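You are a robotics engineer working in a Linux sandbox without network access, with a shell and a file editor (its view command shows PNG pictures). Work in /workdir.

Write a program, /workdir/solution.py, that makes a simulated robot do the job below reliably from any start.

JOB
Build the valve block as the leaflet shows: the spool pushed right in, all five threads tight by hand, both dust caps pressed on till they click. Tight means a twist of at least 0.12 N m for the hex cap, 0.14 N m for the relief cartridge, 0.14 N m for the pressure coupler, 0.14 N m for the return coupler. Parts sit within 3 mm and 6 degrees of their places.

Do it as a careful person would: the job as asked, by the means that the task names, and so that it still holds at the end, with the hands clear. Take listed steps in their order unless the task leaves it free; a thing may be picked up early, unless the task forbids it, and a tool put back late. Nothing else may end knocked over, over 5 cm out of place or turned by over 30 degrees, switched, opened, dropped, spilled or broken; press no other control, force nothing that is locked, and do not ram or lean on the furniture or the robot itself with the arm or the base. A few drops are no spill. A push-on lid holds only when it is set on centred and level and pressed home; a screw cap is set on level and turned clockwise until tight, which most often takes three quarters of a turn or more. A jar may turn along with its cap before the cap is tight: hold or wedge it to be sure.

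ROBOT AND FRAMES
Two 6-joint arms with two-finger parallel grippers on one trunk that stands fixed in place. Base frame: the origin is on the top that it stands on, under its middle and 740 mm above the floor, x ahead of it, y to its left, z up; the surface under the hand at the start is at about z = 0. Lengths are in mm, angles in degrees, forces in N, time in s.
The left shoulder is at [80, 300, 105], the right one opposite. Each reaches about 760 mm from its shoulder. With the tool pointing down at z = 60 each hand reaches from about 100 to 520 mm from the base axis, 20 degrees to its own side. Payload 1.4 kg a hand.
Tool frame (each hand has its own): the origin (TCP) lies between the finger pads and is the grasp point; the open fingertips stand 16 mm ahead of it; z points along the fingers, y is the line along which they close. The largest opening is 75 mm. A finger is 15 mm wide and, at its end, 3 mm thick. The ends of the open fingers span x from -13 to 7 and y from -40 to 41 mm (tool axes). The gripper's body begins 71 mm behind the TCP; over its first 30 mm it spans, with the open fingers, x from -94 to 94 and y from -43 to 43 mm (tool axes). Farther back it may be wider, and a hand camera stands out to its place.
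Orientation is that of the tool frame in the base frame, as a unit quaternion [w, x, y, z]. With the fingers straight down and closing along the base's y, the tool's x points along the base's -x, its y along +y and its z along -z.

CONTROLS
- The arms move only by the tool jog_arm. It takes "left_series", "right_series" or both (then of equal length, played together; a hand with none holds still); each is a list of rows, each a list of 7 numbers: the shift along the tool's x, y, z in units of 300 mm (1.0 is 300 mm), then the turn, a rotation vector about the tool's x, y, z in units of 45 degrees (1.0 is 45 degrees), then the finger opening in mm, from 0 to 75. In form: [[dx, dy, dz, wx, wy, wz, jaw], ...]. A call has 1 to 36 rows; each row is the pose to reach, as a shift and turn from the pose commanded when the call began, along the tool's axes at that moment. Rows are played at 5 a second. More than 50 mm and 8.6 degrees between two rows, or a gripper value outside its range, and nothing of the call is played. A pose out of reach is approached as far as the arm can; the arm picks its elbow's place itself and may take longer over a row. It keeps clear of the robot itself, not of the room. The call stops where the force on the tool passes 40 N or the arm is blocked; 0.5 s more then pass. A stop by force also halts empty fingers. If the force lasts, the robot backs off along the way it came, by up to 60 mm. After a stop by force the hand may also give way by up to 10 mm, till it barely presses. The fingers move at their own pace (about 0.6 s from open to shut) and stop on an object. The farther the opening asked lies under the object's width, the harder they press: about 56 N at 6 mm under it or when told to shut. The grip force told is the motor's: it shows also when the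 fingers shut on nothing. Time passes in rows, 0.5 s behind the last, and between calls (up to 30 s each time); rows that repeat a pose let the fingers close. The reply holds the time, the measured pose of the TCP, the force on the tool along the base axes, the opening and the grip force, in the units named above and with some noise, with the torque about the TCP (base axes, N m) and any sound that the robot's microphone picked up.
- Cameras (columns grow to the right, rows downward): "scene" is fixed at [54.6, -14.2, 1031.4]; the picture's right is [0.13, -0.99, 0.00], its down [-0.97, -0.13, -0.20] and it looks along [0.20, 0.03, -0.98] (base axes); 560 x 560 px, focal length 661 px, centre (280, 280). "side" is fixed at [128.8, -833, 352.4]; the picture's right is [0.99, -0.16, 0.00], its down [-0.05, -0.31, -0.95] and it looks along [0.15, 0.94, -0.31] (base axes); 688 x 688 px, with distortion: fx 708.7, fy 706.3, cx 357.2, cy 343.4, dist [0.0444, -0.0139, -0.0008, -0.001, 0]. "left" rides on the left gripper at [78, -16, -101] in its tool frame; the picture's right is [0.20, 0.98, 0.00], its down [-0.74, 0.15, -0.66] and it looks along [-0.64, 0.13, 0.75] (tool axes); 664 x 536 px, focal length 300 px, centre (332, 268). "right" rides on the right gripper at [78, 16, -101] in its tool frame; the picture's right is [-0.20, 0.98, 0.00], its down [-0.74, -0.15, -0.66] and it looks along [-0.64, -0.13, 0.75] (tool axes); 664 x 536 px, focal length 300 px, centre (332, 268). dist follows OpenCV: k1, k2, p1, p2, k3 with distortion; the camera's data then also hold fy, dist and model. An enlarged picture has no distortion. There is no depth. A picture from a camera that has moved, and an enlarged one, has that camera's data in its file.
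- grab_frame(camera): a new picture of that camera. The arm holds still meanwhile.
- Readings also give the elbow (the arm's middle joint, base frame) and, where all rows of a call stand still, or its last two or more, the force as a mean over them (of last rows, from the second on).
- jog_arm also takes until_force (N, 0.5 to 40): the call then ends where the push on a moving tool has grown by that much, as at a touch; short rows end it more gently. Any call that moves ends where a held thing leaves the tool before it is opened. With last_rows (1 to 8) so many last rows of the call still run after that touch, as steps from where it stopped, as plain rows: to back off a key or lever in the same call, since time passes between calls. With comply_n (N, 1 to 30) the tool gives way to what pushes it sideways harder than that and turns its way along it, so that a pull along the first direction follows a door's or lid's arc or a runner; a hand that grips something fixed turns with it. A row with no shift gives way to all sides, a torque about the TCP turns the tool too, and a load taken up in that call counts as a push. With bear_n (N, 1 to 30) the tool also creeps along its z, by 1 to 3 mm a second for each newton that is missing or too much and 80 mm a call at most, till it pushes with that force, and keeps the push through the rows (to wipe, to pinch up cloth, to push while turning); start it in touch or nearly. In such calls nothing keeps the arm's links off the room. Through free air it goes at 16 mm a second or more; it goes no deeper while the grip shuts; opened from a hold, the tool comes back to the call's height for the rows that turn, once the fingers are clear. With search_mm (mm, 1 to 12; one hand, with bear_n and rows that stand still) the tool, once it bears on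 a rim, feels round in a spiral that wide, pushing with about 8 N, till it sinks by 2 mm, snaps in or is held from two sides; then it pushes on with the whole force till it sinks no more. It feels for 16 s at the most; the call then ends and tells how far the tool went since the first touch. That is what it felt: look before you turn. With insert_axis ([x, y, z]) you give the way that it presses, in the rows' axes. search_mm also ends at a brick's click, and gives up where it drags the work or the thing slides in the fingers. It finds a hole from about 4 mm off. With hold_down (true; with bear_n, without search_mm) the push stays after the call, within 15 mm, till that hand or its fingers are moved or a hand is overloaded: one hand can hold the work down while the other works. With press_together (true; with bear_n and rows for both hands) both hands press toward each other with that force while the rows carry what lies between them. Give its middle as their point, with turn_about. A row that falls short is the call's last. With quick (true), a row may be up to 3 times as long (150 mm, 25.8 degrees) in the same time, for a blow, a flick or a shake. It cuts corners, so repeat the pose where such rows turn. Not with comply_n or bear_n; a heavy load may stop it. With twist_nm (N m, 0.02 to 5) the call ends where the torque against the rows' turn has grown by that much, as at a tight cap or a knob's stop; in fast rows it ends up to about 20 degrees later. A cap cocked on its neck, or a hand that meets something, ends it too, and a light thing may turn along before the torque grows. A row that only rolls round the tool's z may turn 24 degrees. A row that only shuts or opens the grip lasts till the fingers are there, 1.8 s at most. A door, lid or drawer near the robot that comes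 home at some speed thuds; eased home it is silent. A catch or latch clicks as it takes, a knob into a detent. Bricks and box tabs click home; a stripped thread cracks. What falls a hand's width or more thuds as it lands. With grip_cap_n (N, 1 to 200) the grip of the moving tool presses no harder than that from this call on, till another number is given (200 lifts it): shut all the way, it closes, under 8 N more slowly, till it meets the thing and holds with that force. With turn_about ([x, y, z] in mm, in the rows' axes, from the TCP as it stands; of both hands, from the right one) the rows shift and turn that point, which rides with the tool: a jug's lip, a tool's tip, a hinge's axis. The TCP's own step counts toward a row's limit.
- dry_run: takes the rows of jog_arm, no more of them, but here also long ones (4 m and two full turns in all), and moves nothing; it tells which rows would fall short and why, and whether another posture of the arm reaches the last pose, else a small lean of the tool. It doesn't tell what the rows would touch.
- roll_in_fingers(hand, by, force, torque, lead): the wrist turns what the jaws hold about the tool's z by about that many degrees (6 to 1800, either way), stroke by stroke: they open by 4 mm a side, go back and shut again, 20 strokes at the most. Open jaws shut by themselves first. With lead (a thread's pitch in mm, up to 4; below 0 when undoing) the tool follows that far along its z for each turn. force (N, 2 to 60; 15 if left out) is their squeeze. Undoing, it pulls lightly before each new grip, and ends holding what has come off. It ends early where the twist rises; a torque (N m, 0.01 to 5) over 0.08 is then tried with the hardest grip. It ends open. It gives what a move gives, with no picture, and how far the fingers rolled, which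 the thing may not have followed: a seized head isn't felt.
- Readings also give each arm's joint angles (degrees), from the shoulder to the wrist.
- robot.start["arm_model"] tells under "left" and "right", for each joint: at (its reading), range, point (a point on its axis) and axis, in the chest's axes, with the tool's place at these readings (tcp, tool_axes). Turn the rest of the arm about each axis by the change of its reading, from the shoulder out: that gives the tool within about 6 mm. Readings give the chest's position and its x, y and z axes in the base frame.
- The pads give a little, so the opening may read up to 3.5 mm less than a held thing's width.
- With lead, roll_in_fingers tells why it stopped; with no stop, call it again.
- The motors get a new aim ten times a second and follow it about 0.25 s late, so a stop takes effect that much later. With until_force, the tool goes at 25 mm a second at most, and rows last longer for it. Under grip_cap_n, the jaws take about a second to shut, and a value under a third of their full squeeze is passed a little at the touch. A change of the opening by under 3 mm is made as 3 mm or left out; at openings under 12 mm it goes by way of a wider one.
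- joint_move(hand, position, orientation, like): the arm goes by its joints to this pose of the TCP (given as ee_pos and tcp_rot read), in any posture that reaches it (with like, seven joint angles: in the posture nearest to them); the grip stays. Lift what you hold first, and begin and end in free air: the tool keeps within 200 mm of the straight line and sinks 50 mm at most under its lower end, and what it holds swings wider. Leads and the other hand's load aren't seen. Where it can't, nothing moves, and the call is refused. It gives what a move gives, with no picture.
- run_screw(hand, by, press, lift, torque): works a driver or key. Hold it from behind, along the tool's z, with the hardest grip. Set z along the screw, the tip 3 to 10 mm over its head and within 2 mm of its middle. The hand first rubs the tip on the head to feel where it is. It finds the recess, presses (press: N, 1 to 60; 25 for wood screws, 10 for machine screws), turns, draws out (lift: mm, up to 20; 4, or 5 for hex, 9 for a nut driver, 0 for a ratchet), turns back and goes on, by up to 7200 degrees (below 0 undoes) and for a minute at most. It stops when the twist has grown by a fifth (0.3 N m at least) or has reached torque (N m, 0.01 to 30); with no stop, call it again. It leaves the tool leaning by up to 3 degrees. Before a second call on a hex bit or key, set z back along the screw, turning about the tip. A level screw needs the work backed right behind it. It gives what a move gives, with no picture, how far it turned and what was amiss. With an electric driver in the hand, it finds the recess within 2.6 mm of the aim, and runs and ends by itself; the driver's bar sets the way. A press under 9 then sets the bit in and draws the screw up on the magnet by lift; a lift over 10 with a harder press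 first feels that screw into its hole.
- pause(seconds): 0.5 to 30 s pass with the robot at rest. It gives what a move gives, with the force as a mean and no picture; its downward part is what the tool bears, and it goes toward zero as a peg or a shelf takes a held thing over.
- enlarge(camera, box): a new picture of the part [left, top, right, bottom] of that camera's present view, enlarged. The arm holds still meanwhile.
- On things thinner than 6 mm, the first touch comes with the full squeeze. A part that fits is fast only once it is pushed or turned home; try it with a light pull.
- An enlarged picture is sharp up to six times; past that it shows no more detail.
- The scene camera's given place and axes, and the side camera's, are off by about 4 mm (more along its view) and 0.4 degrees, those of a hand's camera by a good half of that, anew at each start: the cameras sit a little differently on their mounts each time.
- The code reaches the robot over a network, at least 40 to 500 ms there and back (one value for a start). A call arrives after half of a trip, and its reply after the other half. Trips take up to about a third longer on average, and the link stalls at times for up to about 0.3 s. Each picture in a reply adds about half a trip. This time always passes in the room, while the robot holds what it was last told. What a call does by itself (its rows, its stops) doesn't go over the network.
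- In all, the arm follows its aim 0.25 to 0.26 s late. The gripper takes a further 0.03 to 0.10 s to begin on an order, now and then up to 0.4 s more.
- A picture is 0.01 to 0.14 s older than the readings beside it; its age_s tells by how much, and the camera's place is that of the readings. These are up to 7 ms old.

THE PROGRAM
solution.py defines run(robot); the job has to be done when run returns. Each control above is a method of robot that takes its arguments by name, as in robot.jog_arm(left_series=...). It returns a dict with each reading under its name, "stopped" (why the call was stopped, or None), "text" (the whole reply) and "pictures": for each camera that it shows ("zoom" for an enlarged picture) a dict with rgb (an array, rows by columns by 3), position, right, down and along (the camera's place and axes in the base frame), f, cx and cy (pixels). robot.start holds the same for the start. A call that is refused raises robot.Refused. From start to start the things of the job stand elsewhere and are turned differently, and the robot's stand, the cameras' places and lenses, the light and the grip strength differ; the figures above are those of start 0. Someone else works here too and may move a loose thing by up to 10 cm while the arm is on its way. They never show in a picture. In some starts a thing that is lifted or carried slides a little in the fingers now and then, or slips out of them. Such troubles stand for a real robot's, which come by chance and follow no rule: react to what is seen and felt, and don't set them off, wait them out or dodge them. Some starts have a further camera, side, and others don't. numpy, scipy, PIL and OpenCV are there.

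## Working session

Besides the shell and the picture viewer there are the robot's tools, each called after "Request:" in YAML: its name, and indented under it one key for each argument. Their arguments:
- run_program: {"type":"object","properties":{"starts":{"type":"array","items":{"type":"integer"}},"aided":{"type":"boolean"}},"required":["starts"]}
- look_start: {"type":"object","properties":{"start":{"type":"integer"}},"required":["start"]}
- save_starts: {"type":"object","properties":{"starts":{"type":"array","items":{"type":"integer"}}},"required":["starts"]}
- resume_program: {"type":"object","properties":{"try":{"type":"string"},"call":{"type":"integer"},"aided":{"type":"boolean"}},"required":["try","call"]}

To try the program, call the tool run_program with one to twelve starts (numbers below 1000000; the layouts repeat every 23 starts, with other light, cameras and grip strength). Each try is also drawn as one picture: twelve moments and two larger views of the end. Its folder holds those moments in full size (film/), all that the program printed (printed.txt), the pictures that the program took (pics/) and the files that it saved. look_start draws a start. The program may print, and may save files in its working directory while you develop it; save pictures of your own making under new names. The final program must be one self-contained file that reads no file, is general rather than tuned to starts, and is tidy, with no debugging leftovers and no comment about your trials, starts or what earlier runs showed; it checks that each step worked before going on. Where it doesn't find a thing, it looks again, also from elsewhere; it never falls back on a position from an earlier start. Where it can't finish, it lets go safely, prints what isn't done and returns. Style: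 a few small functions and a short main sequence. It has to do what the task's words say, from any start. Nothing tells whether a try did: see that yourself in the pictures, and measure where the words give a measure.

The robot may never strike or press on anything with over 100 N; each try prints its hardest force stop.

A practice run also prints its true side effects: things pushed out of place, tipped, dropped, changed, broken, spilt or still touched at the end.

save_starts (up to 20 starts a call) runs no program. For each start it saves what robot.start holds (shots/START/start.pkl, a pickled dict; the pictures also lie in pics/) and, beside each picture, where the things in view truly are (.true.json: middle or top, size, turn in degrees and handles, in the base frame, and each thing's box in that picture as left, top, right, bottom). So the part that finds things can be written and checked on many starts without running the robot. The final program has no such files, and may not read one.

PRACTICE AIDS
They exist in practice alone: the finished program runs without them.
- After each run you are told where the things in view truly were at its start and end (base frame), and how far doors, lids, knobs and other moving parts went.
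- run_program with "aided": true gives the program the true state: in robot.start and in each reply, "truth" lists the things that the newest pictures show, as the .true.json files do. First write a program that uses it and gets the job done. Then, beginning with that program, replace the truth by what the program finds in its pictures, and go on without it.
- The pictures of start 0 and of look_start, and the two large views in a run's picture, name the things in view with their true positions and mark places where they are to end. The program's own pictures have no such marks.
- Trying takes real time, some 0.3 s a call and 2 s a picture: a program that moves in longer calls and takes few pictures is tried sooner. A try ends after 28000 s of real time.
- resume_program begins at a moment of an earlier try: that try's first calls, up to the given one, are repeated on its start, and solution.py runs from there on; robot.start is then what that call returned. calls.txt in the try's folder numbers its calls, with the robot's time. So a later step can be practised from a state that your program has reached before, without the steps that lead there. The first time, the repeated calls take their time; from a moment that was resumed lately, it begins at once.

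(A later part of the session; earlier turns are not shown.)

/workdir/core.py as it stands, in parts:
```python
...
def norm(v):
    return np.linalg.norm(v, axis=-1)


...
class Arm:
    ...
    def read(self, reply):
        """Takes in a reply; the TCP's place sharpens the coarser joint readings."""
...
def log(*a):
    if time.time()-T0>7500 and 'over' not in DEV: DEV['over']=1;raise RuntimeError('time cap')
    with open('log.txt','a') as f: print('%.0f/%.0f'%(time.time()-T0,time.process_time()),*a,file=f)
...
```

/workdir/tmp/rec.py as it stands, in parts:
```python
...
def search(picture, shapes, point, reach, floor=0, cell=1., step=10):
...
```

```bash
cd /workdir; cat src/e_shapes.py src/g_parts.py
```

```text
# ---------------------------------------------------------------- the parts' shapes

STEEL, BLACK, BRASS, YELLOW, RED, BLUE = range(6)
ROUND, HEX = 0, 1


class Shape:
    """A turned part, standing on its frame's origin as it does in the block."""

    def __init__(self, name, rests, waist, usual, *sections):
        """rests: the tilts at which it can lie. waist: how low the fingertips come on it. usual: how well it matches.

        Sections, from the foot up: length, radius (to the flats), finish, form, bevels below and above."""
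        self.name, self.rests, self.waist, self.usual, rows, z = name, rests, waist, usual, [], 0
        for length, radius, finish, form, below, above in sections:
            ends = (z + 1e-3, radius - below), (z + below + 2e-3, radius), (z + length - above - 1e-3, radius)
            rows += [(*end, finish, form) for end in ends + ((z + length, radius - above),)]
            z += length
        self.z, self.r, self.finish, self.form = np.array(rows).T
        self.length, self.widest = z, (self.r * (1 + 0.155 * self.form)).max()
        self.girth, self.flats = 2 * self.radius(waist + 5, 30), np.interp(waist + 5, self.z, self.form) > 0.5
        self.weight = 1.9e-4 * np.diff(self.z) @ self.r[1:] ** 2 if self.finish.max() < RED else 0
        self.hull = self.surface(self.z[:, None], np.arange(0, 360, 30)).reshape(-1, 3)
        self.hull = self.hull[ConvexHull(self.hull).vertices]

    def middle(self, place):
        return place[..., :3, 3] + place[..., :3, 2] * self.length / 2

    def radius(self, z, angle, flats=None):
        """Flats face the frame's y axis."""
        corner = 1 / np.cos(np.radians(angle % 60 - 30)) - 1
        return (np.interp(z, self.z, self.r, -1, -1) if flats is None else flats) * (1 + np.interp(z, self.z, self.form) * corner)

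    def surface(self, z, angle, flats=None):
        r = self.radius(z, angle, flats)
        return np.stack([r * np.cos(np.radians(angle)), r * np.sin(np.radians(angle)), z + 0 * r], -1)

    def span(self, tools, slack=0.0):
        """How wide it is between fingers at these poses in its frame, were they larger all round by slack."""
        skin = self.surface(np.linspace(0.3, self.length - 0.3, 25)[:, None], np.arange(0, 360, 15)).reshape(-1, 3)
        x, y, z = np.moveaxis(carry(inv(tools), skin), -1, 0)
        covered = (z < TIP + slack) & (x < 6.5 + slack) & (x > np.interp(z, *FINGER.T[:2]) - slack)
        return 2 * np.abs(y * covered).max(-1)

    def in_sight(self, points, eye):
        """Which of its points the part doesn't hide itself."""
        rays = points[:, None] + np.geomspace(0.7, 50, 22)[:, None] * unit(eye - points)[:, None]
        angles = np.degrees(np.arctan2(rays[..., 1], rays[..., 0]))
        return (norm(rays[..., :2]) > self.radius(rays[..., 2], angles) - 0.05).all(1)

    def edges(self, eye):
        """Points and tangents of the rims and outlines that show from there."""
        rims = self.z[np.r_[True, np.hypot(np.diff(self.z), np.diff(self.r)) > 0.3]][:, None]
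        angles = np.arange(5, 360, 10)
        points = [self.surface(rims, angles)]
        tangents = [self.surface(rims, angles + 5) - self.surface(rims, angles - 5)]
        z = np.arange(0.6, self.length, 0.8)
        z = z[np.abs(z[:, None] - self.z).min(1) > 0.25]
        hexagon = np.interp(z, self.z, self.form) > 0.5
        touch = np.arccos(np.minimum(self.radius(z[~hexagon], 30) / (norm(eye[:2]) + 1e-6), 1))[:, None] * [-1, 1]
        for heights, angles in (z[~hexagon], np.degrees(np.arctan2(eye[1], eye[0]) + touch)), (z[hexagon], np.arange(6) * 60):
            points.append(self.surface(heights[:, None], angles))
            tangents.append(8 * (self.surface(heights[:, None] + 0.1, angles) - points[-1]))
        points, tangents = (np.vstack([v.reshape(-1, 3) for v in lists]) for lists in (points, tangents))
        shown = self.in_sight(points, eye)
        return points[shown], tangents[shown]

    @functools.lru_cache(4000)
    def aspect(self, *sight):
        """How it looks from afar: edges and their tangents, its skin and the finishes there, and points just outside."""
        view = np.linalg.svd([sight])[2][::-1].T
        points, tangents = self.edges(250 * unit(np.array(sight)) + self.length / 2 * Z)
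        apart = np.unique((points @ view[:, :2] / 1.2).round() @ (1000, 1), return_index=True)[1]
        z, r = np.r_[0, self.z, self.length], np.r_[0, self.r, 0]
        way = np.r_[0, np.hypot(np.diff(z), np.diff(r)).cumsum()]
        z, r = (np.interp(np.arange(0.5, way[-1]), way, v)[:, None] for v in (z.clip(self.z[0]), r))
        skin = self.surface(z, np.arange(0, 360, 6), r).reshape(-1, 3)
        skin = skin[np.argsort(-skin @ sight)]
        cells = (skin @ view[:, :2] / 1.6).round().astype(int) + 80
        skin = skin[np.unique(cells @ (1000, 1), return_index=True)[1]]
        mask = np.zeros((160, 160), np.uint8)
        mask[tuple(cells.T)] = 1
        around = (np.argwhere(cv2.dilate(mask, None) > mask) - 80) * 1.6
        around = np.insert(around, 2, (skin @ view[:, 2]).mean(), 1) @ view.T
        return points[apart], tangents[apart], skin, self.finish[np.searchsorted(self.z, skin[:, 2] - 1e-4)].astype(int), around

    def resting(self, tilt, yaw):
        """Its pose on the plane z = 0, with its middle over the origin."""
        place = spin(Z, yaw) @ spin(X, tilt) @ pose(-self.length / 2 * Z)
        return pose(-carry(place, self.hull)[:, 2].min() * Z) @ place


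POPPET = Shape("poppet", (0, 90, 180), 7, 0.44, (5.8, 7.55, STEEL, ROUND, 3.4, 0), (1, 7.55, BLACK, ROUND, 0, 0),
               (6, 7.55, STEEL, ROUND, 0, 0), (1, 7.55, BLACK, ROUND, 0, 0), (4.2, 7.55, STEEL, ROUND, 0, 0.6))
SPRING = Shape("spring", (0, 90, 30), 6, 0.4, (0.01, 5, BRASS, ROUND, 0, 0), *[(3, 6.8, BRASS, ROUND, 0, 0)] * 5,
               (0.01, 5, BRASS, ROUND, 0, 0))
HEX_CAP = Shape("hex cap", (0, 64, 90, 180), 11, 0.6, (9, 7.4, BLACK, ROUND, 1, 0), (10, 11, BLACK, HEX, 1, 1))
CARTRIDGE = Shape("relief cartridge", (90,), 43, 0.52, (4, 8.4, STEEL, ROUND, 1, 0), (2.2, 8.9, BLACK, ROUND, 0, 0),
                  (5.8, 8.4, STEEL, ROUND, 0, 0), (8, 9.3, STEEL, ROUND, 0, 0), (14, 13, STEEL, HEX, 1, 0.7),
                  (14, 9, STEEL, ROUND, 0, 0), (10, 9.5, YELLOW, ROUND, 0, 1.5))
PRESSURE = Shape("pressure coupler", (90,), 31.5, 0.36, (10, 6.4, STEEL, ROUND, 1, 0), (12, 12, STEEL, HEX, 1, 1),
                 (7, 11, STEEL, ROUND, 0, 1), (6, 8, STEEL, ROUND, 0, 0), (2.5, 8, BLACK, ROUND, 0, 0),
                 (6.5, 8, STEEL, ROUND, 0, 1.5))
RETURN = Shape("return coupler", (90,), 40, 0.6, (10, 8.4, BRASS, ROUND, 1, 0), (12, 13.5, BRASS, HEX, 1.2, 0.6),
               (17, 12, BRASS, ROUND, 0, 0), (15, 14.4, BRASS, ROUND, 0.6, 0.6), (0.01, 9, BRASS, ROUND, 0, 0))
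SPOOL = Shape("spool", (90,), 87, 0.5, (14, 7, STEEL, ROUND, 1, 0),
              *[(6, 4.7, STEEL, ROUND, 0, 0), (12, 7, STEEL, ROUND, 0, 0)] * 2,
              (6, 4.7, STEEL, ROUND, 0, 0), (14, 7, STEEL, ROUND, 0, 0), (4, 10, STEEL, ROUND, 0, 0.5),
              (10, 5, STEEL, ROUND, 0, 0), (22, 12, BLACK, ROUND, 2, 2))
RED_CAP = Shape("red dust cap", (0, 90, 180), 7, 0.55, (0.01, 8.5, RED, ROUND, 0, 0), (18, 11.9, RED, ROUND, 0, 1))
BLUE_CAP = Shape("blue dust cap", (0, 61, 90, 180), 12, 0.44, (10, 7.5, BLUE, ROUND, 1, 0), (12, 12.9, BLUE, ROUND, 0, 1))
KIT = 2 * [POPPET, SPRING, HEX_CAP] + [CARTRIDGE, SPOOL, PRESSURE, RETURN, RED_CAP, BLUE_CAP]
SHAPES = KIT[3:] #dbg


class Part:
    """A part as it was last seen: how well it matched as a whole (score), and how well its edges were met."""

    def __init__(self, shape, place, score=1, met=1):
        self.shape, self.place, self.score, self.met = shape, place, score, met
        self.fitted, self.tries = False, 0

    def trust(self):
        """How surely it is there: about 1 if seen clearly, and less for each vain try to take it."""
        return self.met * np.sqrt(max(self.score, 0)) / self.shape.usual * 0.75 ** self.tries

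    def middle(self):
        return self.shape.middle(self.place)

    def screen(self):
        return ConvexHull(carry(self.place, self.shape.hull)).equations

    def solid(self):
        radius, length = self.shape.widest, self.shape.length
        return solid(self.place @ pose(length / 2 * Z), (2 * radius, 2 * radius, length), radius)

    def covers(self, other):
        """Whether, seen from above, the other's middle lies on it."""
        return distance(other.middle() * (X + Y) + self.middle() * Z, [self.solid()]) < 4

    def overlaps(self, other):
        return self.covers(other) or other.covers(self)


# ---------------------------------------------------------------- seeing the parts

def grain(image):
    """The direction of an image's edges as doubled angles; faint edges count nearly as much as strong ones."""
    slope = cv2.Sobel(image, cv2.CV_32F, 1, 0) + 1j * cv2.Sobel(image, cv2.CV_32F, 0, 1)
    energy = (np.abs(slope) ** 2).sum(-1)
    field = (slope ** 2).sum(-1) / (energy + 12 * np.quantile(energy, 0.3) + 1e-6)
    return np.dstack([field.real, field.imag]).astype(np.float32)


def doubled(normals):
    return np.stack([normals[..., 0] ** 2 - normals[..., 1] ** 2, 2 * normals[..., 0] * normals[..., 1]], -1)


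def outline(picture, shape, place):
    """Points and tangents, in its own frame, of a part's edges that show in a picture."""
    points, tangents = shape.edges((inv(place) @ picture.camera)[:3, 3])
    shown = picture.shows(picture.project(carry(place, points))) & ~picture.hides(carry(place, points))
    return points[shown], tangents[shown]


def agreement(picture, field, places, points, tangents):
    """How well (0 to 1) a part's edges at these places run with a picture's grain."""
    turned = tangents @ np.swapaxes(places[..., :3, :3], -1, -2)
    pixels, across = crosswise(picture, carry(places, points), turned)
    return np.maximum((sample(field, pixels) * doubled(across)).sum(-1), 0) @ norm(tangents) / max(norm(tangents).sum(), 40)


def fit_part(picture, shape, guess, spread, axes=np.eye(4), wide=False):
    """Fits a part's pose to a picture. spread: how far its middle may be off, as a twist in these axes.

    A wide fit starts from the best of many guesses. Returns the pose, and how well its edges are met."""
    middle, prior = pose(shape.middle(guess), twist(axes)[3:]), np.array(spread, float) ** -2
    scale = picture.focal[0] / norm(middle[:3, 3] - picture.camera[:3, 3])
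    image = blur(np.sqrt(picture.rgb), max(0.1 * scale, 0.8))
    field, steps = grain(image), np.linspace(-2, 2, 41)

    def refine(frame, inner):
        for reach in np.geomspace(1.5, 0.3, 6):
            place = frame @ inner
            points, tangents = outline(picture, shape, place)
            pixels, across = crosswise(picture, carry(place, points), tangents @ place[:3, :3].T)
            lines = pixels[:, None] + reach * scale * steps[:, None] * across[:, None]
            change = norm(sample(image, lines + across[:, None]) - sample(image, lines - across[:, None]))
            crest = np.pad((change[:, 1:-1] >= change[:, 2:]) & (change[:, 1:-1] >= change[:, :-2]), ((0, 0), (1, 1)))
            merit = crest * change ** 2 / (change ** 2 + 0.3 ** 2) * np.exp(-steps ** 2 / 2)
            slopes, misses = pull(picture, frame, carry(inner, points), across) / scale, reach * steps[merit.argmax(1)]
            step = np.zeros(6)
            for _ in range(5):
                weights = merit.max(1) / ((reach / 3) ** 2 + (misses - slopes @ step) ** 2) / 15
                step = np.linalg.solve(slopes.T * weights @ slopes + np.diag(prior),
                                       slopes.T @ (weights * misses) - prior * twist(inv(middle) @ frame))
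            frame = frame @ pose(step[:3], step[3:])
        met = agreement(picture, field, frame @ inner, *outline(picture, shape, frame @ inner))
        return met - 0.003 * prior @ twist(inv(middle) @ frame) ** 2, frame, inner

    fits = []
    for roll in (0, 20, 40) if wide and shape.form.any() else (0,):
        inner = inv(middle) @ guess @ spin(Z, roll)
        fits.append(refine(middle, inner))
        if wide:
            tries = RANDOM.normal(0, spread, (2000, 6))
            frames = middle @ pose(tries[:, :3], tries[:, 3:])
            edges = (some[::2] for some in outline(picture, shape, middle @ inner))
            merits = agreement(picture, blur(field, 0.3 * scale), frames @ inner, *edges)
            fits += [refine(frame, inner) for frame in frames[np.argsort(-merits)[:2]]]
    if wide:
        _, frame, inner = max(fits, key=lambda fit: fit[0])
        fits += [refine(pose(shift * unit(frame[:3, 3] - picture.camera[:3, 3])) @ frame, inner) for shift in (-4, 4)]
    met, frame, inner = max(fits, key=lambda fit: fit[0])
    return frame @ inner, met


def tints(rgb, usual):
    """How well each pixel goes with each finish; usual is the bench's brightness."""
    red, green, blue = np.moveaxis(np.log(rgb + 10), -1, 0)
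    redness, blueness = red - green, blue - green
    grey = np.exp(-(redness / 0.35) ** 2 - (blueness / 0.2) ** 2)
    shade = np.log(usual + 10) - green
    black = np.maximum(grey * np.minimum(1 + 3 * shade, 1), 2.5 * shade - 1.2 - 5 * np.maximum(blueness, 0))
    return np.dstack([grey, black, -5 * blueness - 0.75, -2.5 * blueness - 1, 3 * redness - 0.6, 5 * blueness - 0.5]).clip(0, 1)


class Overhead(Picture):
    """The surroundings of a point as the same camera would see them looking straight down, cell mm a pixel.

    Its maps tell how well each pixel goes with each finish, and with edges in eight directions."""

    def __init__(self, picture, point, span, cell):
        eye, axis = picture.camera[:3, 3], np.arange(-span, span, cell / 2)
        smooth = blur(picture.rgb, max(0.3 * cell * picture.focal[0] / norm(eye - point), 0.7))
        rgb = sample(smooth, picture.project(point + axis[:, None] * X - axis[:, None, None] * Y))
        cx, cy = (span + (eye - point)[:2] * (1, -1)) / cell + 0.5
        super().__init__({"rgb": rgb[::2, ::2], "f": (eye - point)[2] / cell, "cx": cx, "cy": cy}, pose(eye, X * 180))
        edges = grain(np.sqrt(rgb)) @ doubled(spin(Z, np.arange(8) * 22.5)[:, :2, 0]).T
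        maps = np.dstack([tints(rgb, np.median(picture.rgb[::8, ::8, 1])), np.maximum(edges, 0.35 * edges)])
        self.maps, self.cell = np.moveaxis(blur(maps.astype(np.float32), 0.8)[::2, ::2], -1, 0).copy(), cell

    def match(self, shape, place, reach=0):
        """The best match of a part within so many mm of a place, and where it lies; large parts count more."""
        n, sight = int(reach / self.cell), unit((self.camera[:3, 3] - shape.middle(place)) @ place[:3, :3])
        points, tangents, skin, finishes, around = shape.aspect(*(sight * (6 if n else 500)).round())
        windows = np.lib.stride_tricks.sliding_window_view(self.maps, (2 * n + 1,) * 2, (1, 2))

        def gather(points, channels):
            cols, rows = (self.project(carry(place, points)) - n).round().astype(int).clip(0, windows.shape[1] - 1).T
            return windows[channels, rows, cols]

        runs = (self.project(carry(place, points + tangents)) - self.project(carry(place, points))) * self.cell
        channels = 6 + (np.arctan2(runs[:, 0], -runs[:, 1]) / np.pi * 8).round().astype(int) % 8
        lengths = np.maximum(norm(runs), 1.1).astype(np.float32)
        edges = np.tensordot(lengths, gather(points, channels), 1) / np.sqrt(150 * lengths.sum())
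        rarity = 1 / (np.bincount(finishes)[finishes] + np.float32(15))
        inside = np.tensordot((rarity / rarity.sum()).astype(np.float32), gather(skin, finishes), 1)
        outside = gather(around, np.bincount(finishes).argmax()).mean(0)
        unusual = place[2, 2] < -0.9 or 0.8 < place[2, 2] < 0.93
        score = edges * inside * (1 - 0.8 * outside) * (0.8 if unusual else 1)
        row, col = np.unravel_index(score.argmax(), score.shape)
        return score.max(), pose(((col - n) * self.cell, (n - row) * self.cell, 0)) @ place


def guess_parts(picture, point, shapes, reach, cell):
    """Ways in which a part of one of these shapes may rest near a point, the likeliest first."""
    plan, guesses = Overhead(picture, point + 10 * Z, reach + 60, cell), []
    for shape in shapes:
        rim = int((60 - shape.length / 2) / cell)
        if plan.maps[int(shape.finish.max()), rim:-rim, rim:-rim].max() > 0.4:
            for tilt in shape.rests:
                for yaw in np.arange(0, 360 if tilt % 180 else 60 if shape.flats else 1, min(10, 500 / shape.length) * cell):
                    guesses.append(Part(shape, *plan.match(shape, pose(point) @ shape.resting(tilt, yaw), reach)[::-1]))
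    return sorted(guesses, key=lambda part: -part.score)


def recognise(picture, point, shapes):
    """The part that a close picture shows at a point of its support."""
    rivals, fine = [], Overhead(picture, point + 10 * Z, 75, 0.5)

    def refined(guess, wide):
        place, met = fit_part(picture, guess.shape, guess.place, (2, 2, 2, 4, 4, 6), wide=wide)
        return Part(guess.shape, place, fine.match(guess.shape, place)[0], met)

    for part in guess_parts(picture, point, shapes, 16, 1):
        alike = [other.place[:3, 2] @ part.place[:3, 2] for other in rivals if other.shape is part.shape]
        if len(rivals) < 9 and len(alike) < 6 and max(alike, default=0) < 0.9:
            rivals.append(part)
    rivals = sorted((refined(part, False) for part in rivals), key=lambda part: -part.score)
    rivals += [refined(part, True) for part in rivals[:2] if part.score > 0.18 and rivals[0].trust() < 1]
    log("    rivals", [(p.shape.name[:4], int(np.degrees(np.arccos(p.place[2, 2]))), round(float(p.score), 2), round(float(p.trust()), 2)) for p in sorted(rivals, key=lambda p: -p.score)[:3]]) #dbg
    return max(rivals, key=lambda part: part.score, default=Part(POPPET, pose(point), 0))
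```

```bash
cd /workdir; cat runs/0[12]*/log.txt | grep "stop:" | sed 's/^[^ ]* *//; s/row [0-9]*/row N/; s/[0-9.]\+/N/g; s/left\|right/H/g' | cut -c1-220 | sort | uniq -c | sort -rn | head -20; echo; cat runs/0[12]*/log.txt | grep "!! setback" | sed 's/^[^ ]* *//; s/row [0-9]*/row N/; s/left\|right/H/g' | cut -c1-140 | sort | uniq -c | sort -rn | head -40; echo; grep -h tighten runs/02[38]*/log.txt | sed 's/.*\[//; s/\]//' | awk -F, '{v=$3<0?-$3:$3; print v}' | sort -n | tail -5
```

```text
   1242 stop: stopped in row N (H hand): the torque grew by the amount asked; the commanded pose is now the measured one []
     71 stop: None ['heard: snap']
      8 stop: stopped in row N (H hand): the held thing H the tool; the commanded pose is now the measured one []
      3 stop: stopped in row N (H hand): the force on the tool passed its limit at N N (the readings are from after the stop); the commanded pose is now the mea []
      1 stop: stopped in row N (H hand): the arm was blocked (arm near the robot's body); the commanded pose is now the measured one []

     26 !! setback the H arm was stopped: it fell short
     24 !! setback neither hand can take the red dust cap to its place
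     13 !! setback the fingers missed the poppet
     11 !! setback the poppet isn't where it was
     11 !! setback the fingers missed the pressure coupler
     11 !! setback neither hand can take the spool to its place
      8 !! setback the H arm was stopped: stopped in row N (H hand): the held thing H the tool; the commanded pose is now the measured one
      4 !! setback the relief cartridge isn't where it was
      4 !! setback the blue dust cap isn't where it was
      4 !! setback the H arm finds no free way
      3 !! setback the hex cap at CV2 doesn't go in
      3 !! setback the hex cap at CV1 doesn't go in
      3 !! setback the H arm can't go that way
      3 !! setback neither hand can take the poppet to its place
      2 !! setback the pressure coupler at P doesn't go in
      2 !! setback the fingers missed the return coupler
      2 !! setback the fingers missed the blue dust cap
      1 !! setback the spool at the side bore doesn't go in
      1 !! setback the return coupler isn't where it was
      1 !! setback the red dust cap isn't where it was
      1 !! setback the red dust cap isn't in the fingers as it should be
      1 !! setback the poppet at CV1 doesn't go in
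      1 !! setback the hex cap isn't where it was
      1 !! setback the fingers missed the relief cartridge
      1 !! setback the blue dust cap isn't in the fingers as it should be
      1 !! setback the blue dust cap at T doesn't go in
      1 !! setback the H arm was stopped: stopped in row N (H hand): the force on the tool passed its limit at 44 N (the readings are from after the
      1 !! setback the H arm was stopped: stopped in row N (H hand): the force on the tool passed its limit at 40 N (the readings are from after the
      1 !! setback the H arm was stopped: stopped in row N (H hand): the arm was blocked (arm near the robot's body); the commanded pose is now the 
      1 !! setback the H arm can't follow that line
      1 !! setback neither hand can take the spring to its place

 1.16
 1.16
 1.18
 1.22
 1.23
```

```bash
cd /workdir; python3 - <<'EOF'
import re,glob,numpy as np
for f in sorted(glob.glob('runs/02[38]*/log.txt')):
    out=[];step=''
    for l in open(f):
        if ' == ' in l: step=l.split('==')[1].strip()
        m=re.search(r'in hand ([\d.]+) \[([^\]]*)\] ([\d.]+) ([\d.]+)',l)
        if m:
            v=np.array(m[2].split(),float)
            if np.linalg.norm(v)>4.5 or float(m[3])>9 or float(m[1])<0.4: out.append(f'{step}: {m[1]} {v} {m[3]}')
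    print(f[5:17],out)
EOF
```

```text
023_start126 []
023_start127 []
023_start128 ['relief cartridge at RV: 0.74 [ 3.4 -1.   4.5] 2.6']
023_start131 []
023_start132 []
023_start135 []
023_start136 []
023_start137 []
023_start141 []
023_start142 []
023_start144 ['blue dust cap at T: 0.39 [-0.5 -0.1  0.5] 1.0']
023_start145 []
028_start200 []
028_start201 []
028_start202 []
028_start203 []
028_start204 []
028_start205 []
028_start206 []
028_start207 []
028_start208 []
028_start209 ['spring at CV2: 0.69 [-3.6 -0.5  4.1] 1.4']
028_start210 []
028_start211 []
```

```bash
cd /workdir; grep -l "held thing" runs/0[12]*/log.txt; for f in $(grep -l "held thing" runs/02*/log.txt); do echo "== $f"; grep -B7 -A16 "stop:.*held thing" $f | tr -s ' ' | cut -c1-150 | head -60; done
```

```text
runs/017_start118/log.txt
runs/019_start131/log.txt
runs/019_start136/log.txt
runs/019_start137/log.txt
runs/023_start141/log.txt
runs/023_start144/log.txt
runs/023_start145/log.txt
== runs/023_start141/log.txt
3107/210 direct right 46.202203771137206
3107/210 move right 46 True pitch 55.0
3107/210 play 15.999636680418503 16.0 [1.8 1.8 1.9 2.2]
3116/210 #148 pre 0.62
3116/210 pre 0.62 [0.4 0.5 0.2]
3123/210 settle [2.4 2. 1.5 0.8]
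3124/210 grip 15.0 15.999636680418503
3127/210 stop: stopped in row 6 (right hand): the held thing left the tool; the commanded pose is now the measured one []
3128/210 !! setback the right arm was stopped: stopped in row 6 (right hand): the held thing left the tool; the commanded pose is now the measured one
3141/214 rivals [('pres', 98, 0.43, 1.03), ('pres', 94, 0.36, 0.68), ('pres', 88, 0.12, 0.21)]
3141/214 #149 pressure coupler 1.03
3142/215 direct right 88.95379325666792
3149/222 move right 59 False pitch 80.0
3149/222 play 15.99992597696091 16.0 [-0.5 0.5 1.2 1.4]
3168/224 #150 pre 0.55
3168/224 pre 0.55 [ 0.3 0.2 -0.4]
3173/224 settle [1.8 1.6 1. ]
3174/224 grip 15.2 15.99992597696091
3181/225 #151 hand 0.60
3181/225 in hand 0.6 [ 0.9 0.5 -0.2] 1.1 15.2
3203/226 #152 hand 0.59
3203/226 in hand 0.59 [0. 0.1 0. ] 0.3 15.2
3225/230 rivals [('pres', 90, 0.45, 0.88), ('pres', 90, 0.39, 0.62), ('pres', 90, 0.15, 0.18)]
3225/230 #153 pressure coupler 0.88
== runs/023_start144/log.txt
2175/237 direct right 26.6873391895696
2175/237 move right 27 True pitch 0.0
2175/237 play 22.00000000000016 22.0 [1.1 1.1 1.1 1.1]
2182/238 #133 pre 0.74
2182/238 pre 0.74 [-0.1 -1.2 -0.6]
2183/238 settle [0.5]
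2185/238 grip 21.3 22.00000000000016
2187/238 stop: stopped in row 7 (right hand): the held thing left the tool; the commanded pose is now the measured one []
2188/238 !! setback the right arm was stopped: stopped in row 7 (right hand): the held thing left the tool; the commanded pose is now the measured one
2198/240 rivals [('hex ', 1, 0.69, 1.28), ('hex ', 178, 0.38, 0.4), ('hex ', 63, 0.21, 0.17)]
2198/240 #134 hex cap 1.28
2199/240 direct right 3030.771047623793
2228/265 any grasp left 1536.1166276994004 91.15067030333759 3042.8384669882103
2233/269 any grasp right 1536.1166276994004 91.15067030333759 39.53930477158435
2234/270 move right 111 False pitch 2.0
2234/270 play 25.139983541142005 22.0 [1. 1. 1. 1.]
2267/271 #135 pre 0.83
2267/271 pre 0.83 [-0.3 0.8 -0.2]
2269/271 settle [0.6]
2271/271 grip 24.0 25.139983541142005
2277/271 #136 hand 0.82
2277/271 in hand 0.82 [-0.4 -0.6 -1.5] 0.1 24.0
2289/273 #137 hand 0.85
2289/273 in hand 0.85 [ 0.1 0. -0.1] 0.1 24.0
== runs/023_start145/log.txt
3552/332 direct right 3127.8687081634716
3557/338 move right 56 False pitch 90.0
3557/338 play 21.999954223463078 16.0 [2.9 2.9 2.9 2.9]
3571/339 #215 pre 0.57
3571/339 pre 0.57 [-0.7 -0.6 0.7]
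3573/339 settle [1.]
3575/339 grip 21.2 21.999954223463078
3577/339 stop: stopped in row 7 (right hand): the held thing left the tool; the commanded pose is now the measured one []
3577/339 !! setback the right arm was stopped: stopped in row 7 (right hand): the held thing left the tool; the commanded pose is now the measured one
3586/341 rivals [('pres', 90, 0.4, 0.95), ('pres', 90, 0.36, 0.9), ('pres', 89, 0.14, 0.23)]
3586/341 #216 pressure coupler 0.95
3587/342 direct right 3137.4189210489258
3619/373 any grasp left 1576.1055585446725 96.04767077142685 48.02077539861438
3629/381 any grasp right 120.05805847073404 96.04767077142685 11.211610844662491
3631/382 move right 102 False pitch 110.0
3631/382 play 27.712784985028872 16.0 [4.6 4.6 4.6 4.6]
3655/383 #217 pre 0.61
3655/383 pre 0.61 [-0.1 1.3 1.1]
3659/383 settle [1.1 1.8 0.7]
3661/383 grip 26.8 27.712784985028872
3666/384 #218 hand 0.79
3666/384 in hand 0.79 [ 0.6 0.4 -0. ] 0.4 26.8
3675/385 #219 hand 0.76
3675/385 in hand 0.76 [0. 0. 0.] 0.1 26.8
```

```bash
cd /workdir; for n in 200 201 202 203 204 205 206 207 208 209 210 211; do echo -n "$n:$(grep -c 'heard: snap' runs/028_start$n/log.txt) "; done; echo; cat src/f_block.py; cat build.py; wc final.py; awk 'length>140' final.py | wc -l; awk '{print length}' final.py | sort -n | tail -3; head -12 final.py
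```

```text
200:2 201:2 202:2 203:2 204:2 205:2 206:2 207:2 208:2 209:2 210:2 211:2 
# ---------------------------------------------------------------- seeing the block

def block_edges(eye):
    """Edges on the block that face the eye: points, tangents (brighter on their right), channel, chamfer's foot."""
    edges = []
    angles = np.linspace(0, 2 * np.pi, 40, endpoint=False)
    ring = np.c_[np.cos(angles), np.sin(angles), 0 * angles]
    for x, y, radius in PORTS.values():
        edges.append((ring * radius + (x, y, BLOCK[2]), ring, 0, -0.8 * (ring + Z)))
    for channel, (port, radius) in enumerate(RINGS.items(), 1):
        middle = (*PORTS[port][:2], BLOCK[2])
        edges += [(ring * (radius + side * 1.25) + middle, -side * ring, channel, 0 * ring) for side in (-1, 1)]
    for out, along in ((X, Y), (-X, Y), (Y, X), (-Y, X)):
        points = (out / 2 + np.linspace(-0.46, 0.46, 40)[:, None] * along + Z) * BLOCK - 0.5 * out
        edges.append((points, np.tile(-out, (40, 1)), 0, np.tile(0.5 * (out - Z), (40, 1))))
    edges = [(points, np.cross(Z, normals), channel, feet) for points, normals, channel, feet in edges]
    if unit(eye - BORE[:3, 3])[0] > 0.6:
        turn = BORE[:3, :3].T
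        edges += [(carry(BORE, 8.3 * ring), np.cross(Z, ring) @ turn, 0, -0.8 * (ring + Z) @ turn)] * 2
    points, tangents, channels, feet = zip(*edges)
    return np.vstack(points), np.vstack(tangents), np.repeat(channels, 40), np.vstack(feet)


def block_channels(rgb):
    """Brightness, redness and blueness."""
    return np.stack([rgb.min(-1), rgb[..., 0] - rgb[..., 1], rgb[..., 2] - rgb[..., 0]], -1)


def fit_block(picture, block, spread):
    """Fits the block's pose to a picture, from a guess that is good to about spread (mm, degrees).

    Returns the pose, the information on its twist, and the share of the edges in view that were met."""
    points, tangents, channels, feet = block_edges((inv(block) @ picture.camera)[:3, 3])
    image = block_channels(blur(picture.rgb, 0.7))
    prior, guess = np.repeat(spread, 3) ** -2.0, block @ pose(BLOCK * Z)
    top, points = guess, points - BLOCK * Z
    scale = picture.focal[0] / norm(top[:3, 3] - picture.camera[:3, 3])
    for reach in np.maximum(np.geomspace(min(2.5 * spread[0], 6) * scale, 0.8 * scale, 7), 2):
        pixels, across = crosswise(picture, carry(top, points), tangents @ top[:3, :3].T)
        steps = np.arange(-reach - 1, reach + 1.1, 0.5)
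        values = sample(image, pixels[:, None] + steps[:, None] * across[:, None])[np.arange(len(points)), :, channels]
        place, height = peak(values[:, 2:] - values[:, :-2])
        miss = steps[1] + place / 2
        to_foot = ((picture.project(carry(top, points + feet)) - pixels) * across).sum(1)
        miss = np.where(np.abs(miss - to_foot) < np.abs(miss), miss - to_foot, miss)
        in_view = picture.shows(pixels, reach) & ~picture.hides(carry(top, points))
        slopes, noise, step = pull(picture, top, points, across), max(reach / 6, 0.3), np.zeros(6)
        for _ in range(5):
            weights = in_view * (height > 4) / (noise ** 2 + (miss - slopes @ step) ** 2) / 10
            info = slopes.T * weights @ slopes
            step = np.linalg.solve(info + np.diag(prior), slopes.T @ (weights * miss) - prior * twist(inv(guess) @ top))
        top = top @ pose(step[:3], step[3:])
    met = in_view & (height > 4) & (np.abs(miss - slopes @ step) < 2 * noise)
    return top @ pose(-BLOCK * Z), info, met.sum() / max(in_view.sum(), 150)


def spot_block(picture, around, span, turns):
    """Searches a square of the bench for the block's top. Returns its match (0 to 1) and pose."""
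    cell = 2.0
    axis = np.arange(-span, span + 1, cell)
    grid = np.stack(np.meshgrid(axis, axis, [BLOCK[2]]), -1)[:, :, 0]
    pixels = picture.project(carry(around, grid))
    rgb = sample(blur(picture.rgb, 0.8), pixels)
    plan = block_channels(rgb) / (blur(rgb.mean(-1), 6)[..., None] + 30)
    plan = (plan - blur(plan, 3)) * picture.shows(pixels)[..., None]
    best = (0, around)
    for turn in turns:
        local = carry(spin(Z, -turn), np.stack(np.meshgrid(*[np.arange(-90, 91, cell)] * 2, [0]), -1)[:, :, 0])[..., :2]
        pattern = (np.abs(local) < BLOCK[:2] / 2).all(-1)[..., None] * np.array([0.6, 0.1, -0.1])
        for x, y, radius in PORTS.values():
            pattern[norm(local - (x, y)) < radius, 0] = 0
        for port, colour in zip(RINGS, ((0.2, 0.9, -0.9), (0.2, -0.1, 0.7))):
            pattern[np.abs(norm(local - PORTS[port][:2]) - RINGS[port]) < 1.5] = colour
        pattern = blur(pattern.astype(np.float32), 0.8)
        pattern -= blur(pattern, 3)
        mask = (np.abs(local) < BLOCK[:2] / 2 + 2).all(-1).astype(np.float32)
        energy = cv2.matchTemplate((blur(plan, 0.6) ** 2).sum(-1), mask, cv2.TM_CCORR) + 1
        pattern *= mask[..., None]
        match = cv2.matchTemplate(blur(plan, 0.6), pattern, cv2.TM_CCORR) / np.sqrt(energy * (pattern ** 2).sum())
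        _, score, _, (col, row) = cv2.minMaxLoc(match)
        if score > best[0]:
            best = score, around @ pose((axis[col] + 90, axis[row] + 90, 0), Z * turn)
    return best


def spot_leaflet(pictures, block):
    """Finds the foot of the leaflet behind the block: a bright sheet with darker things around it."""
    share = np.linspace(-0.47, 0.47, 20)[:, None]
    sides = [((out / 2 + share * along + Z / 2) * LEAFLET, out) for out, along in ((X, Z), (-X, Z), (Z, X), (-Z, X))]
    images = [blur(np.log(picture.rgb[..., 0] + 20), 1.5) for picture in pictures]

    def contrast(feet, band):
        for picture, image in zip(pictures, images):
            inner, outer = (picture.project(carry(feet @ LEAN, np.vstack([rim + way * out for rim, out in sides])))
                            for way in (-band, band))
            yield ((sample(image, inner) - sample(image, outer)).clip(-0.4, 0.4) * picture.shows(outer)).mean(1)

    best, spread = np.array([0, 200, 0]), np.array([80, 40, 10])
    for batches, band in (8, 12), (2, 8), (1, 5), (1, 4):
        tries = best + spread * RANDOM.normal(size=(1500 * batches, 3))
        feet = block @ pose(tries * (X + Y), tries * Z)
        score = np.concatenate([sum(contrast(batch, band)) for batch in np.split(feet, batches)])
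        best, spread = tries[score.argmax()], spread / 3
    log("leaflet", best, score.max()) #dbg
    return feet[score.argmax()]


import sys,glob
parts=sorted(glob.glob('/workdir/src/*.py'))
dev=''.join(open(p).read() for p in parts)
open('/workdir/core.py','w').write(dev)
final=''.join(l for p in parts if 'z_dev' not in p for l in open(p) if not l.rstrip().endswith('#dbg'))
open('/workdir/final.py','w').write(final)
if len(sys.argv)>1: open('/workdir/solution.py','w').write(final if sys.argv[1]=='final' else dev)
 1674 11816 89342 final.py
3
143
149
161
import collections
import contextlib
import functools
import itertools
import re

import cv2
import numpy as np
from scipy.optimize import least_squares
from scipy.spatial import ConvexHull
from scipy.spatial.transform import Rotation
```

```bash
cd /workdir; python3 - <<'EOF'
import re,glob,numpy as np,collections
# margins in the last batch: block find, calibration count, set_in attempts, look_in scores
for f in sorted(glob.glob('runs/028*/log.txt')):
    L=open(f).read().splitlines()
    blk=[re.search(r'block (\w+) ([\d.]+) ([\d.]+)',l).groups() for l in L if re.search(r' block (scene|side|left|right) ',l)]
    cal=[float(re.search(r'calibrate \w+ ([\d.]+)',l)[1]) for l in L if 'calibrate' in l]
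    leaf=[l.split('leaflet')[1] for l in L if ' leaflet [' in l]
    print(f[9:17],blk,len(cal),min(cal),leaf)
    step='';d=collections.OrderedDict()
    for l in L:
        if ' == ' in l: step=l.split('==')[1].strip();d[step]=[0,[]]
        if ' set_in ' in l: d[step][0]+=1
        m=re.search(r'look_in \[([^\]]*)\]',l)
        if m: d[step][1].append(max(map(float,m[1].split(','))))
        m=re.search(r'inside ([\d.]+)',l)
        if m: d[step][1].append('i%.2f'%float(m[1]))
    print('    ',' | '.join(f'{v[0]} '+','.join(map(str,v[1])) for k,v in d.items()))
EOF
```

```text
start200 [('scene', '0.56', '0.54'), ('side', '0.68', '0.66')] 18 0.1 [' [-63.5 214.   -3.6] 0.37621367']
     2 0.45,i0.92 | 2 0.44,i0.89 | 2 0.29,i1.00 | 2 0.32,i1.00 | 2 0.82,0.91 | 3 0.83,0.88 | 2 0.89,0.91 | 2 0.69 | 2 0.72,0.72 | 2 0.79,0.77 | 2 0.8 | 2 0.55
start201 [('scene', '0.85', '0.83')] 16 0.66 [' [-80.9 216.1   3.2] 0.40620786']
     2 0.52,i0.75 | 2 0.51,i0.69 | 2 0.3,i1.00 | 2 0.35,i1.00 | 2 0.83,0.77 | 2 0.8,0.81 | 2 0.89,0.88 | 2 0.69 | 2 0.72,0.69 | 2 0.74,0.76 | 2 0.81 | 2 0.53
start202 [('scene', '0.79', '0.88')] 16 0.68 [' [  3.7 206.5   5.5] 0.28500003']
     2 0.56,i0.69 | 2 0.6,i0.53 | 2 0.32,i1.00 | 2 0.34,i1.00 | 2 0.86,0.83 | 2 0.89,0.86 | 2 0.89,0.91 | 2 0.64 | 2 0.74,0.72 | 2 0.81,0.81 | 2 0.85 | 2 0.63
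start203 [('scene', '0.74', '0.8')] 16 0.65 [' [ 17.7 164.4 -15.4] 0.36256254']
     2 0.58,i0.56 | 2 0.58,i0.56 | 2 0.27,i1.00 | 2 0.39,i1.00 | 3 0.86,0.87 | 3 0.8,0.78 | 2 0.87,0.91 | 2 0.65 | 2 0.74,0.72 | 2 0.79,0.76 | 2 0.85 | 2 0.61
start204 [('scene', '0.78', '0.71')] 16 0.6 [' [-25.6 213.5   3.3] 0.4117003']
     2 0.48,i0.69 | 2 0.56,i0.53 | 2 0.31,i1.00 | 2 0.33,i1.00 | 2 0.84,0.84 | 2 0.88,0.82 | 2 0.9,0.86 | 2 0.69 | 2 0.73,0.7 | 2 0.75,0.74 | 2 0.81 | 2 0.56
start205 [('scene', '0.81', '0.84')] 16 0.68 [' [ 45.4 210.1  -4.8] 0.34479982']
     2 0.54,i0.67 | 2 0.46,i0.64 | 2 0.33,i1.00 | 2 0.3,i1.00 | 2 0.81,0.88 | 2 0.84,0.84 | 2 0.85,0.82 | 2 0.68 | 2 0.74,0.7 | 2 0.73,0.73 | 2 0.83 | 4 0.6,0.58
start206 [('scene', '0.64', '0.72')] 16 0.63 [' [-45.4 226.3   0.1] 0.35309774']
     2 0.52,i1.00 | 2 0.53,i0.72 | 2 0.33,i1.00 | 2 0.31,i1.00 | 2 0.84,0.82 | 3 0.81,0.79 | 2 0.88,0.87 | 2 0.69 | 2 0.71,0.7 | 2 0.77,0.72 | 2 0.79 | 2 0.51
start207 [('scene', '0.78', '0.85')] 16 0.67 [' [ 52.2 235.2  19.1] 0.48289984']
     2 0.56,i1.00 | 2 0.48,i1.00 | 2 0.32,i1.00 | 2 0.3,i1.00 | 2 0.88,0.82 | 2 0.86,0.88 | 2 0.88,0.88 | 2 0.7 | 2 0.73,0.7 | 2 0.77,0.76 | 2 0.84 | 2 0.62
start208 [('scene', '0.8', '0.84')] 16 0.7 [' [ 37.9 213.7  -7.7] 0.34659398']
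     2 0.47,i0.53 | 2 0.43,i0.94 | 2 0.3,i1.00 | 2 0.31,i1.00 | 2 0.82,0.81 | 3 0.82,0.84 | 2 0.84,0.83 | 2 0.65 | 2 0.73,0.69 | 2 0.76,0.73 | 2 0.92 | 2 0.6
start209 [('scene', '0.7', '0.77')] 16 0.66 [' [-39.3 203.2  -3.1] 0.45833832']
     2 0.49,i0.61 | 2 0.58,i0.47 | 2 0.26,i1.00 | 2 0.34,i1.00 | 2 0.87,0.82 | 2 0.8,0.84 | 2 0.88,0.88 | 2 0.66 | 2 0.72,0.72 | 2 0.79,0.76 | 2 0.83 | 2 0.6
start210 [('scene', '0.83', '0.86')] 16 0.69 [' [-47.7 223.4   1.1] 0.37376487']
     2 0.44,i0.94 | 2 0.54,i0.67 | 3 0.31,i1.00 | 2 0.34,i1.00 | 2 0.82,0.8 | 2 0.79,0.76 | 2 0.88,0.83 | 2 0.68 | 2 0.72,0.7 | 2 0.76,0.76 | 2 0.81 | 7 0.55,0.54
start211 [('scene', '0.81', '0.86')] 16 0.72 [' [ 51.7 180.4   0.3] 0.39226305']
     2 0.4,i0.61 | 2 0.52,i0.89 | 2 0.35,i1.00 | 2 0.3,i1.00 | 2 0.84,0.81 | 2 0.78,0.8 | 2 0.83,0.87 | 2 0.62 | 2 0.68,0.69 | 2 0.75,0.73 | 2 0.8 | 2 0.56
```

```bash
cd /workdir; tmp/L 028_start210 150 | sed -n '/== blue/,$p' | grep -v "settle" | head -130
```

```text
3740/344 == blue dust cap at T
3749/346 rivals [('blue', 0, 0.66, 0.79), ('blue', 0, 0.66, 0.69), ('blue', 179, 0.31, 0.25)]
3749/346 #192 blue dust cap 0.79
3750/347 direct left 29.77589547867957
3750/347 move left 30 True pitch 30.0
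3750/347 play 25.799786292455973 25.8 [10.2 10.9 11.5 11.8]
3757/347 #193 pre 0.42
3757/347 pre 0.42 [0.4 0.7 -0.5]
3761/347 grip 24.7 25.799786292455973
3765/348 slid? 0.49 0.51
3765/348 #194 hand 0.49
3765/348 in hand 0.49 [0.3 0.2 -0.3] 0.5 24.7
3786/351 #195 block 0.96
3786/351 register 0.96 [0.4 -0.4 0.2]
3789/351 slid? 0.52 0.52
3789/351 #196 hand 0.52
3789/351 in hand 0.52 [1.3 -0. -1.] 0.5 24.7
3789/351 set_in -9.7 1.0
3793/351 lower -4.0 [-0. 0. 3.8 -0.2 0.1]
3794/351 lower -1.0 [0.4 -0.1 -0.1 -0.1 -0.2]
3798/351 lower 2.0 [0.3 0.4 -1.9 -0. -0.1]
3800/351 lower 5.0 [0.2 0.4 -6.1 -0.2 0.1]
3804/351 feed F 0 stride 2 sway 0 [0.9 0.5 -7.6 0.1 -0.2] [1.5, -1.1, 1.2]
3808/351 feed F 0 stride 2.2 sway 0 [0.7 0.7 -7.8 0.3 -0.3] [0.7, -0.6, 1.8]
3815/351 feed F 2 stride 1.5 sway 1.5 [0.2 0.5 -8.5 0.3 -0.2] [-0.4, 1.3, 2.3]
3823/352 feed F 4 stride 1.5 sway 1.5 [0.7 -0.1 -9.1 -0.1 -0.1] [-1.7, 3.0, 4.8]
3827/352 feed F 6 stride 1.5 sway 0 [0.4 -0.2 -9.9 -0. -0.2] [-2.1, -0.1, 7.3]
3830/352 feed F 8 stride 1.5 sway 0 [0.2 -0.3 -10.5 -0.1 -0.1] [-1.9, -1.4, 11.0]
3834/352 feed F 12 stride 1.5 sway 0 [-0.6 0. -11.2 0.1 0.1] [-1.2, 0.0, 15.2]
3838/352 feed F 16 stride 1.5 sway 0 [-0.7 -0.3 -11.6 0. 0.] [-3.1, -1.3, 19.3]
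3841/352 feed F 20 stride 1.5 sway 0 [-2.4 -1.4 -14.2 -0.4 0.6] [-2.0, -0.4, 22.3]
3845/352 feed F 24 stride 1.5 sway 0 [-2.8 -2.1 -18.3 -0.6 0.8] [-2.9, -1.2, 25.2]
3849/352 #197 block 0.96
3849/352 register 0.96 [-0.6 -1.1 0.2]
3851/352 #198 hand 0.64
3851/352 in hand 0.64 [0.4 -0.8 -0.4] 1.6 24.7
3851/352 set_in 7.7 1.8
3855/352 feed F 0 stride 2 sway 0 [0.6 0.6 -7.2 0.5 -0.] [-1.5, -1.5, 3.9]
3860/352 feed F 2 stride 1.5 sway 1.5 [0.7 -0.2 -7.5 0.1 0.1] [0.3, 0.1, 1.4]
3866/352 feed F 4 stride 1.5 sway 1.5 [0.8 -0.8 -8.4 -0. -0.1] [0.0, 1.0, 4.8]
3872/352 feed F 6 stride 1.5 sway 1.5 [0.5 -0.4 -9.1 0.1 -0.1] [-0.3, -0.9, 7.0]
3874/352 feed F 8 stride 1.5 sway 0 [0.7 -1.1 -9.6 -0.1 -0.1] [-2.1, -2.0, 11.2]
3877/352 feed F 12 stride 1.5 sway 0 [0.6 -1.4 -10.5 -0.2 -0.1] [-1.6, 0.3, 14.4]
3881/352 feed F 16 stride 1.5 sway 0 [-0.1 -1.9 -11.4 -0.4 0.] [-2.0, 1.4, 17.2]
3884/352 feed F 20 stride 1.5 sway 0 [-1.2 -2.6 -13.8 -0.6 0.2] [-2.0, -0.6, 23.5]
3887/352 feed F 24 stride 1.5 sway 0 [-1.8 -3.4 -17.9 -1. 0.7] [-2.3, -2.2, 26.9]
3890/352 #199 block 0.97
3890/352 register 0.97 [-0. 0. 0.1]
3892/353 #200 hand 0.65
3892/353 in hand 0.65 [0.4 -0.1 -0.3] 1.0 24.7
3892/353 set_in 7.4 2.2
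3896/353 feed F 0 stride 2 sway 0 [0.3 0.6 -6.6 0.7 -0.2] [-1.8, -0.1, 1.9]
3902/353 feed F 2 stride 1.5 sway 1.5 [0.6 -0.1 -7. 0.3 -0.1] [-0.6, 1.9, 1.2]
3910/353 feed F 4 stride 1.5 sway 1.5 [0.4 -0.4 -7.8 0.1 0.1] [0.7, -2.7, 6.1]
3918/353 feed F 6 stride 1.5 sway 1.5 [0.5 -0.7 -8.5 0.1 -0.1] [-0.7, -0.4, 6.5]
3926/353 feed F 8 stride 1.5 sway 1.5 [0.3 -0.8 -9.1 -0. 0.1] [-0.5, 0.5, 8.6]
3930/353 feed F 12 stride 1.5 sway 0 [0.1 -0.8 -9.8 0.1 -0.1] [-1.1, -3.4, 15.0]
3934/353 feed F 16 stride 1.5 sway 0 [-0.3 -1.5 -10.8 -0.2 0.2] [-1.8, 1.3, 17.4]
3938/353 feed F 20 stride 1.5 sway 0 [-1.4 -2.3 -12.9 -0.4 0.5] [-3.1, 0.2, 21.2]
3942/353 feed F 24 stride 1.5 sway 0 [-2.3 -2.7 -17.3 -0.7 1.] [-1.9, 2.1, 26.1]
3947/353 #201 block 0.97
3947/353 register 0.97 [-0.1 -0.1 0.2]
3949/353 #202 hand 0.65
3949/353 in hand 0.65 [0.1 -0. -0.] 1.0 24.7
3949/353 set_in 7.2 2.2
3953/353 feed F 0 stride 2 sway 0 [0.4 0.6 -6.6 0.5 -0.1] [-0.8, -0.5, 4.1]
3960/353 feed F 2 stride 1.5 sway 1.5 [0.7 0.1 -6.7 0.3 -0.1] [-0.9, 0.6, 2.0]
3966/353 feed F 4 stride 1.5 sway 1.5 [0.6 -0.5 -7.7 0.1 -0.] [-1.2, 1.0, 3.3]
3970/353 feed F 4 stride 1.5 sway 0 [0.6 -0.4 -8.2 0.1 -0.1] [-2.0, -1.0, 6.9]
3976/353 feed F 6 stride 1.5 sway 1.5 [0.7 -0.7 -8.3 -0.1 0.] [-1.1, -1.7, 7.0]
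3981/353 feed F 8 stride 1.5 sway 1.5 [0.7 -0.9 -8.7 -0.2 0.1] [-1.5, -0.8, 8.8]
3987/353 feed F 12 stride 1.5 sway 1.5 [0.3 -1.1 -9.6 -0.2 0.1] [-0.2, 0.3, 10.9]
3990/353 feed F 16 stride 1.5 sway 0 [-0. -1.5 -10.4 -0.2 -0.2] [-1.4, -2.1, 18.3]
3992/353 feed F 20 stride 1.5 sway 0 [-1.5 -2.6 -12.8 -0.6 0.4] [-3.3, 0.1, 21.7]
3995/353 feed F 24 stride 1.5 sway 0 [-2. -3.2 -17.4 -0.9 0.7] [-3.4, 0.2, 25.4]
3998/354 #203 block 0.96
3998/354 register 0.96 [0.1 0.2 0.1]
4000/354 #204 hand 0.64
4000/354 in hand 0.64 [-0. -0. -0.1] 0.4 24.7
4000/354 set_in 7.3 1.9
4009/355 #205 block 0.85
4009/355 register 0.85 [0.3 -0.4 -0.2]
4011/355 #206 port 0.55
4011/355 look_in [0.55, 0.52] [7.9 0.3 0.4] 
4011/355 play 25.731697080134097 25.8 [5.3 4.5 4. 3.6]
4017/356 #207 pre 0.53
4017/356 pre 0.53 [-1.4 0.3 -0.]
4020/356 grip 24.7 25.731697080134097
4022/356 #208 block 0.76
4022/356 register 0.76 [0.6 0.3 0.4]
4023/357 slid? 0.5 0.5
4023/357 #209 hand 0.50
4023/357 in hand 0.5 [0.1 -0.3 -0.1] 1.2 24.7
4023/357 set_in 7.5 1.2
4026/357 feed F 0 stride 2 sway 0 [-0.7 -0.5 -7.5 0. 0.] [3.2, -2.8, 3.6]
4032/357 feed F 2 stride 1.5 sway 1.5 [-0.9 -0.6 -8. -0.1 0.2] [-2.3, 2.4, 1.1]
4037/357 feed F 4 stride 1.5 sway 1.5 [-0.8 -0.7 -8.4 0. -0.1] [-1.0, 0.7, 4.6]
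4042/357 feed F 6 stride 1.5 sway 1.5 [-0.5 -0.8 -9. -0.1 -0.1] [-1.5, 2.6, 5.9]
4048/357 stop: None ['heard: snap']
4048/357 feed F 8 stride 1.5 sway 1.5 [-0.8 -1. -10.3 -0.1 -0.] [0.0, 0.2, 8.8]
4051/357 #210 block 0.78
4051/357 register 0.78 [0. 0.2 0.3]
4053/357 slid? 0.45 0.45
4053/357 #211 hand 0.45
4053/357 in hand 0.45 [-0.4 0.1 0.5] 0.5 24.7
4053/357 set_in 9.3 0.4
4062/358 #212 block 0.93
4062/358 register 0.93 [-0.5 -0.5 0.5]
4064/358 #213 port 0.54
4064/358 look_in [0.54, 0.53] [8.9 0.7 0.5] 
4067/359 end
```

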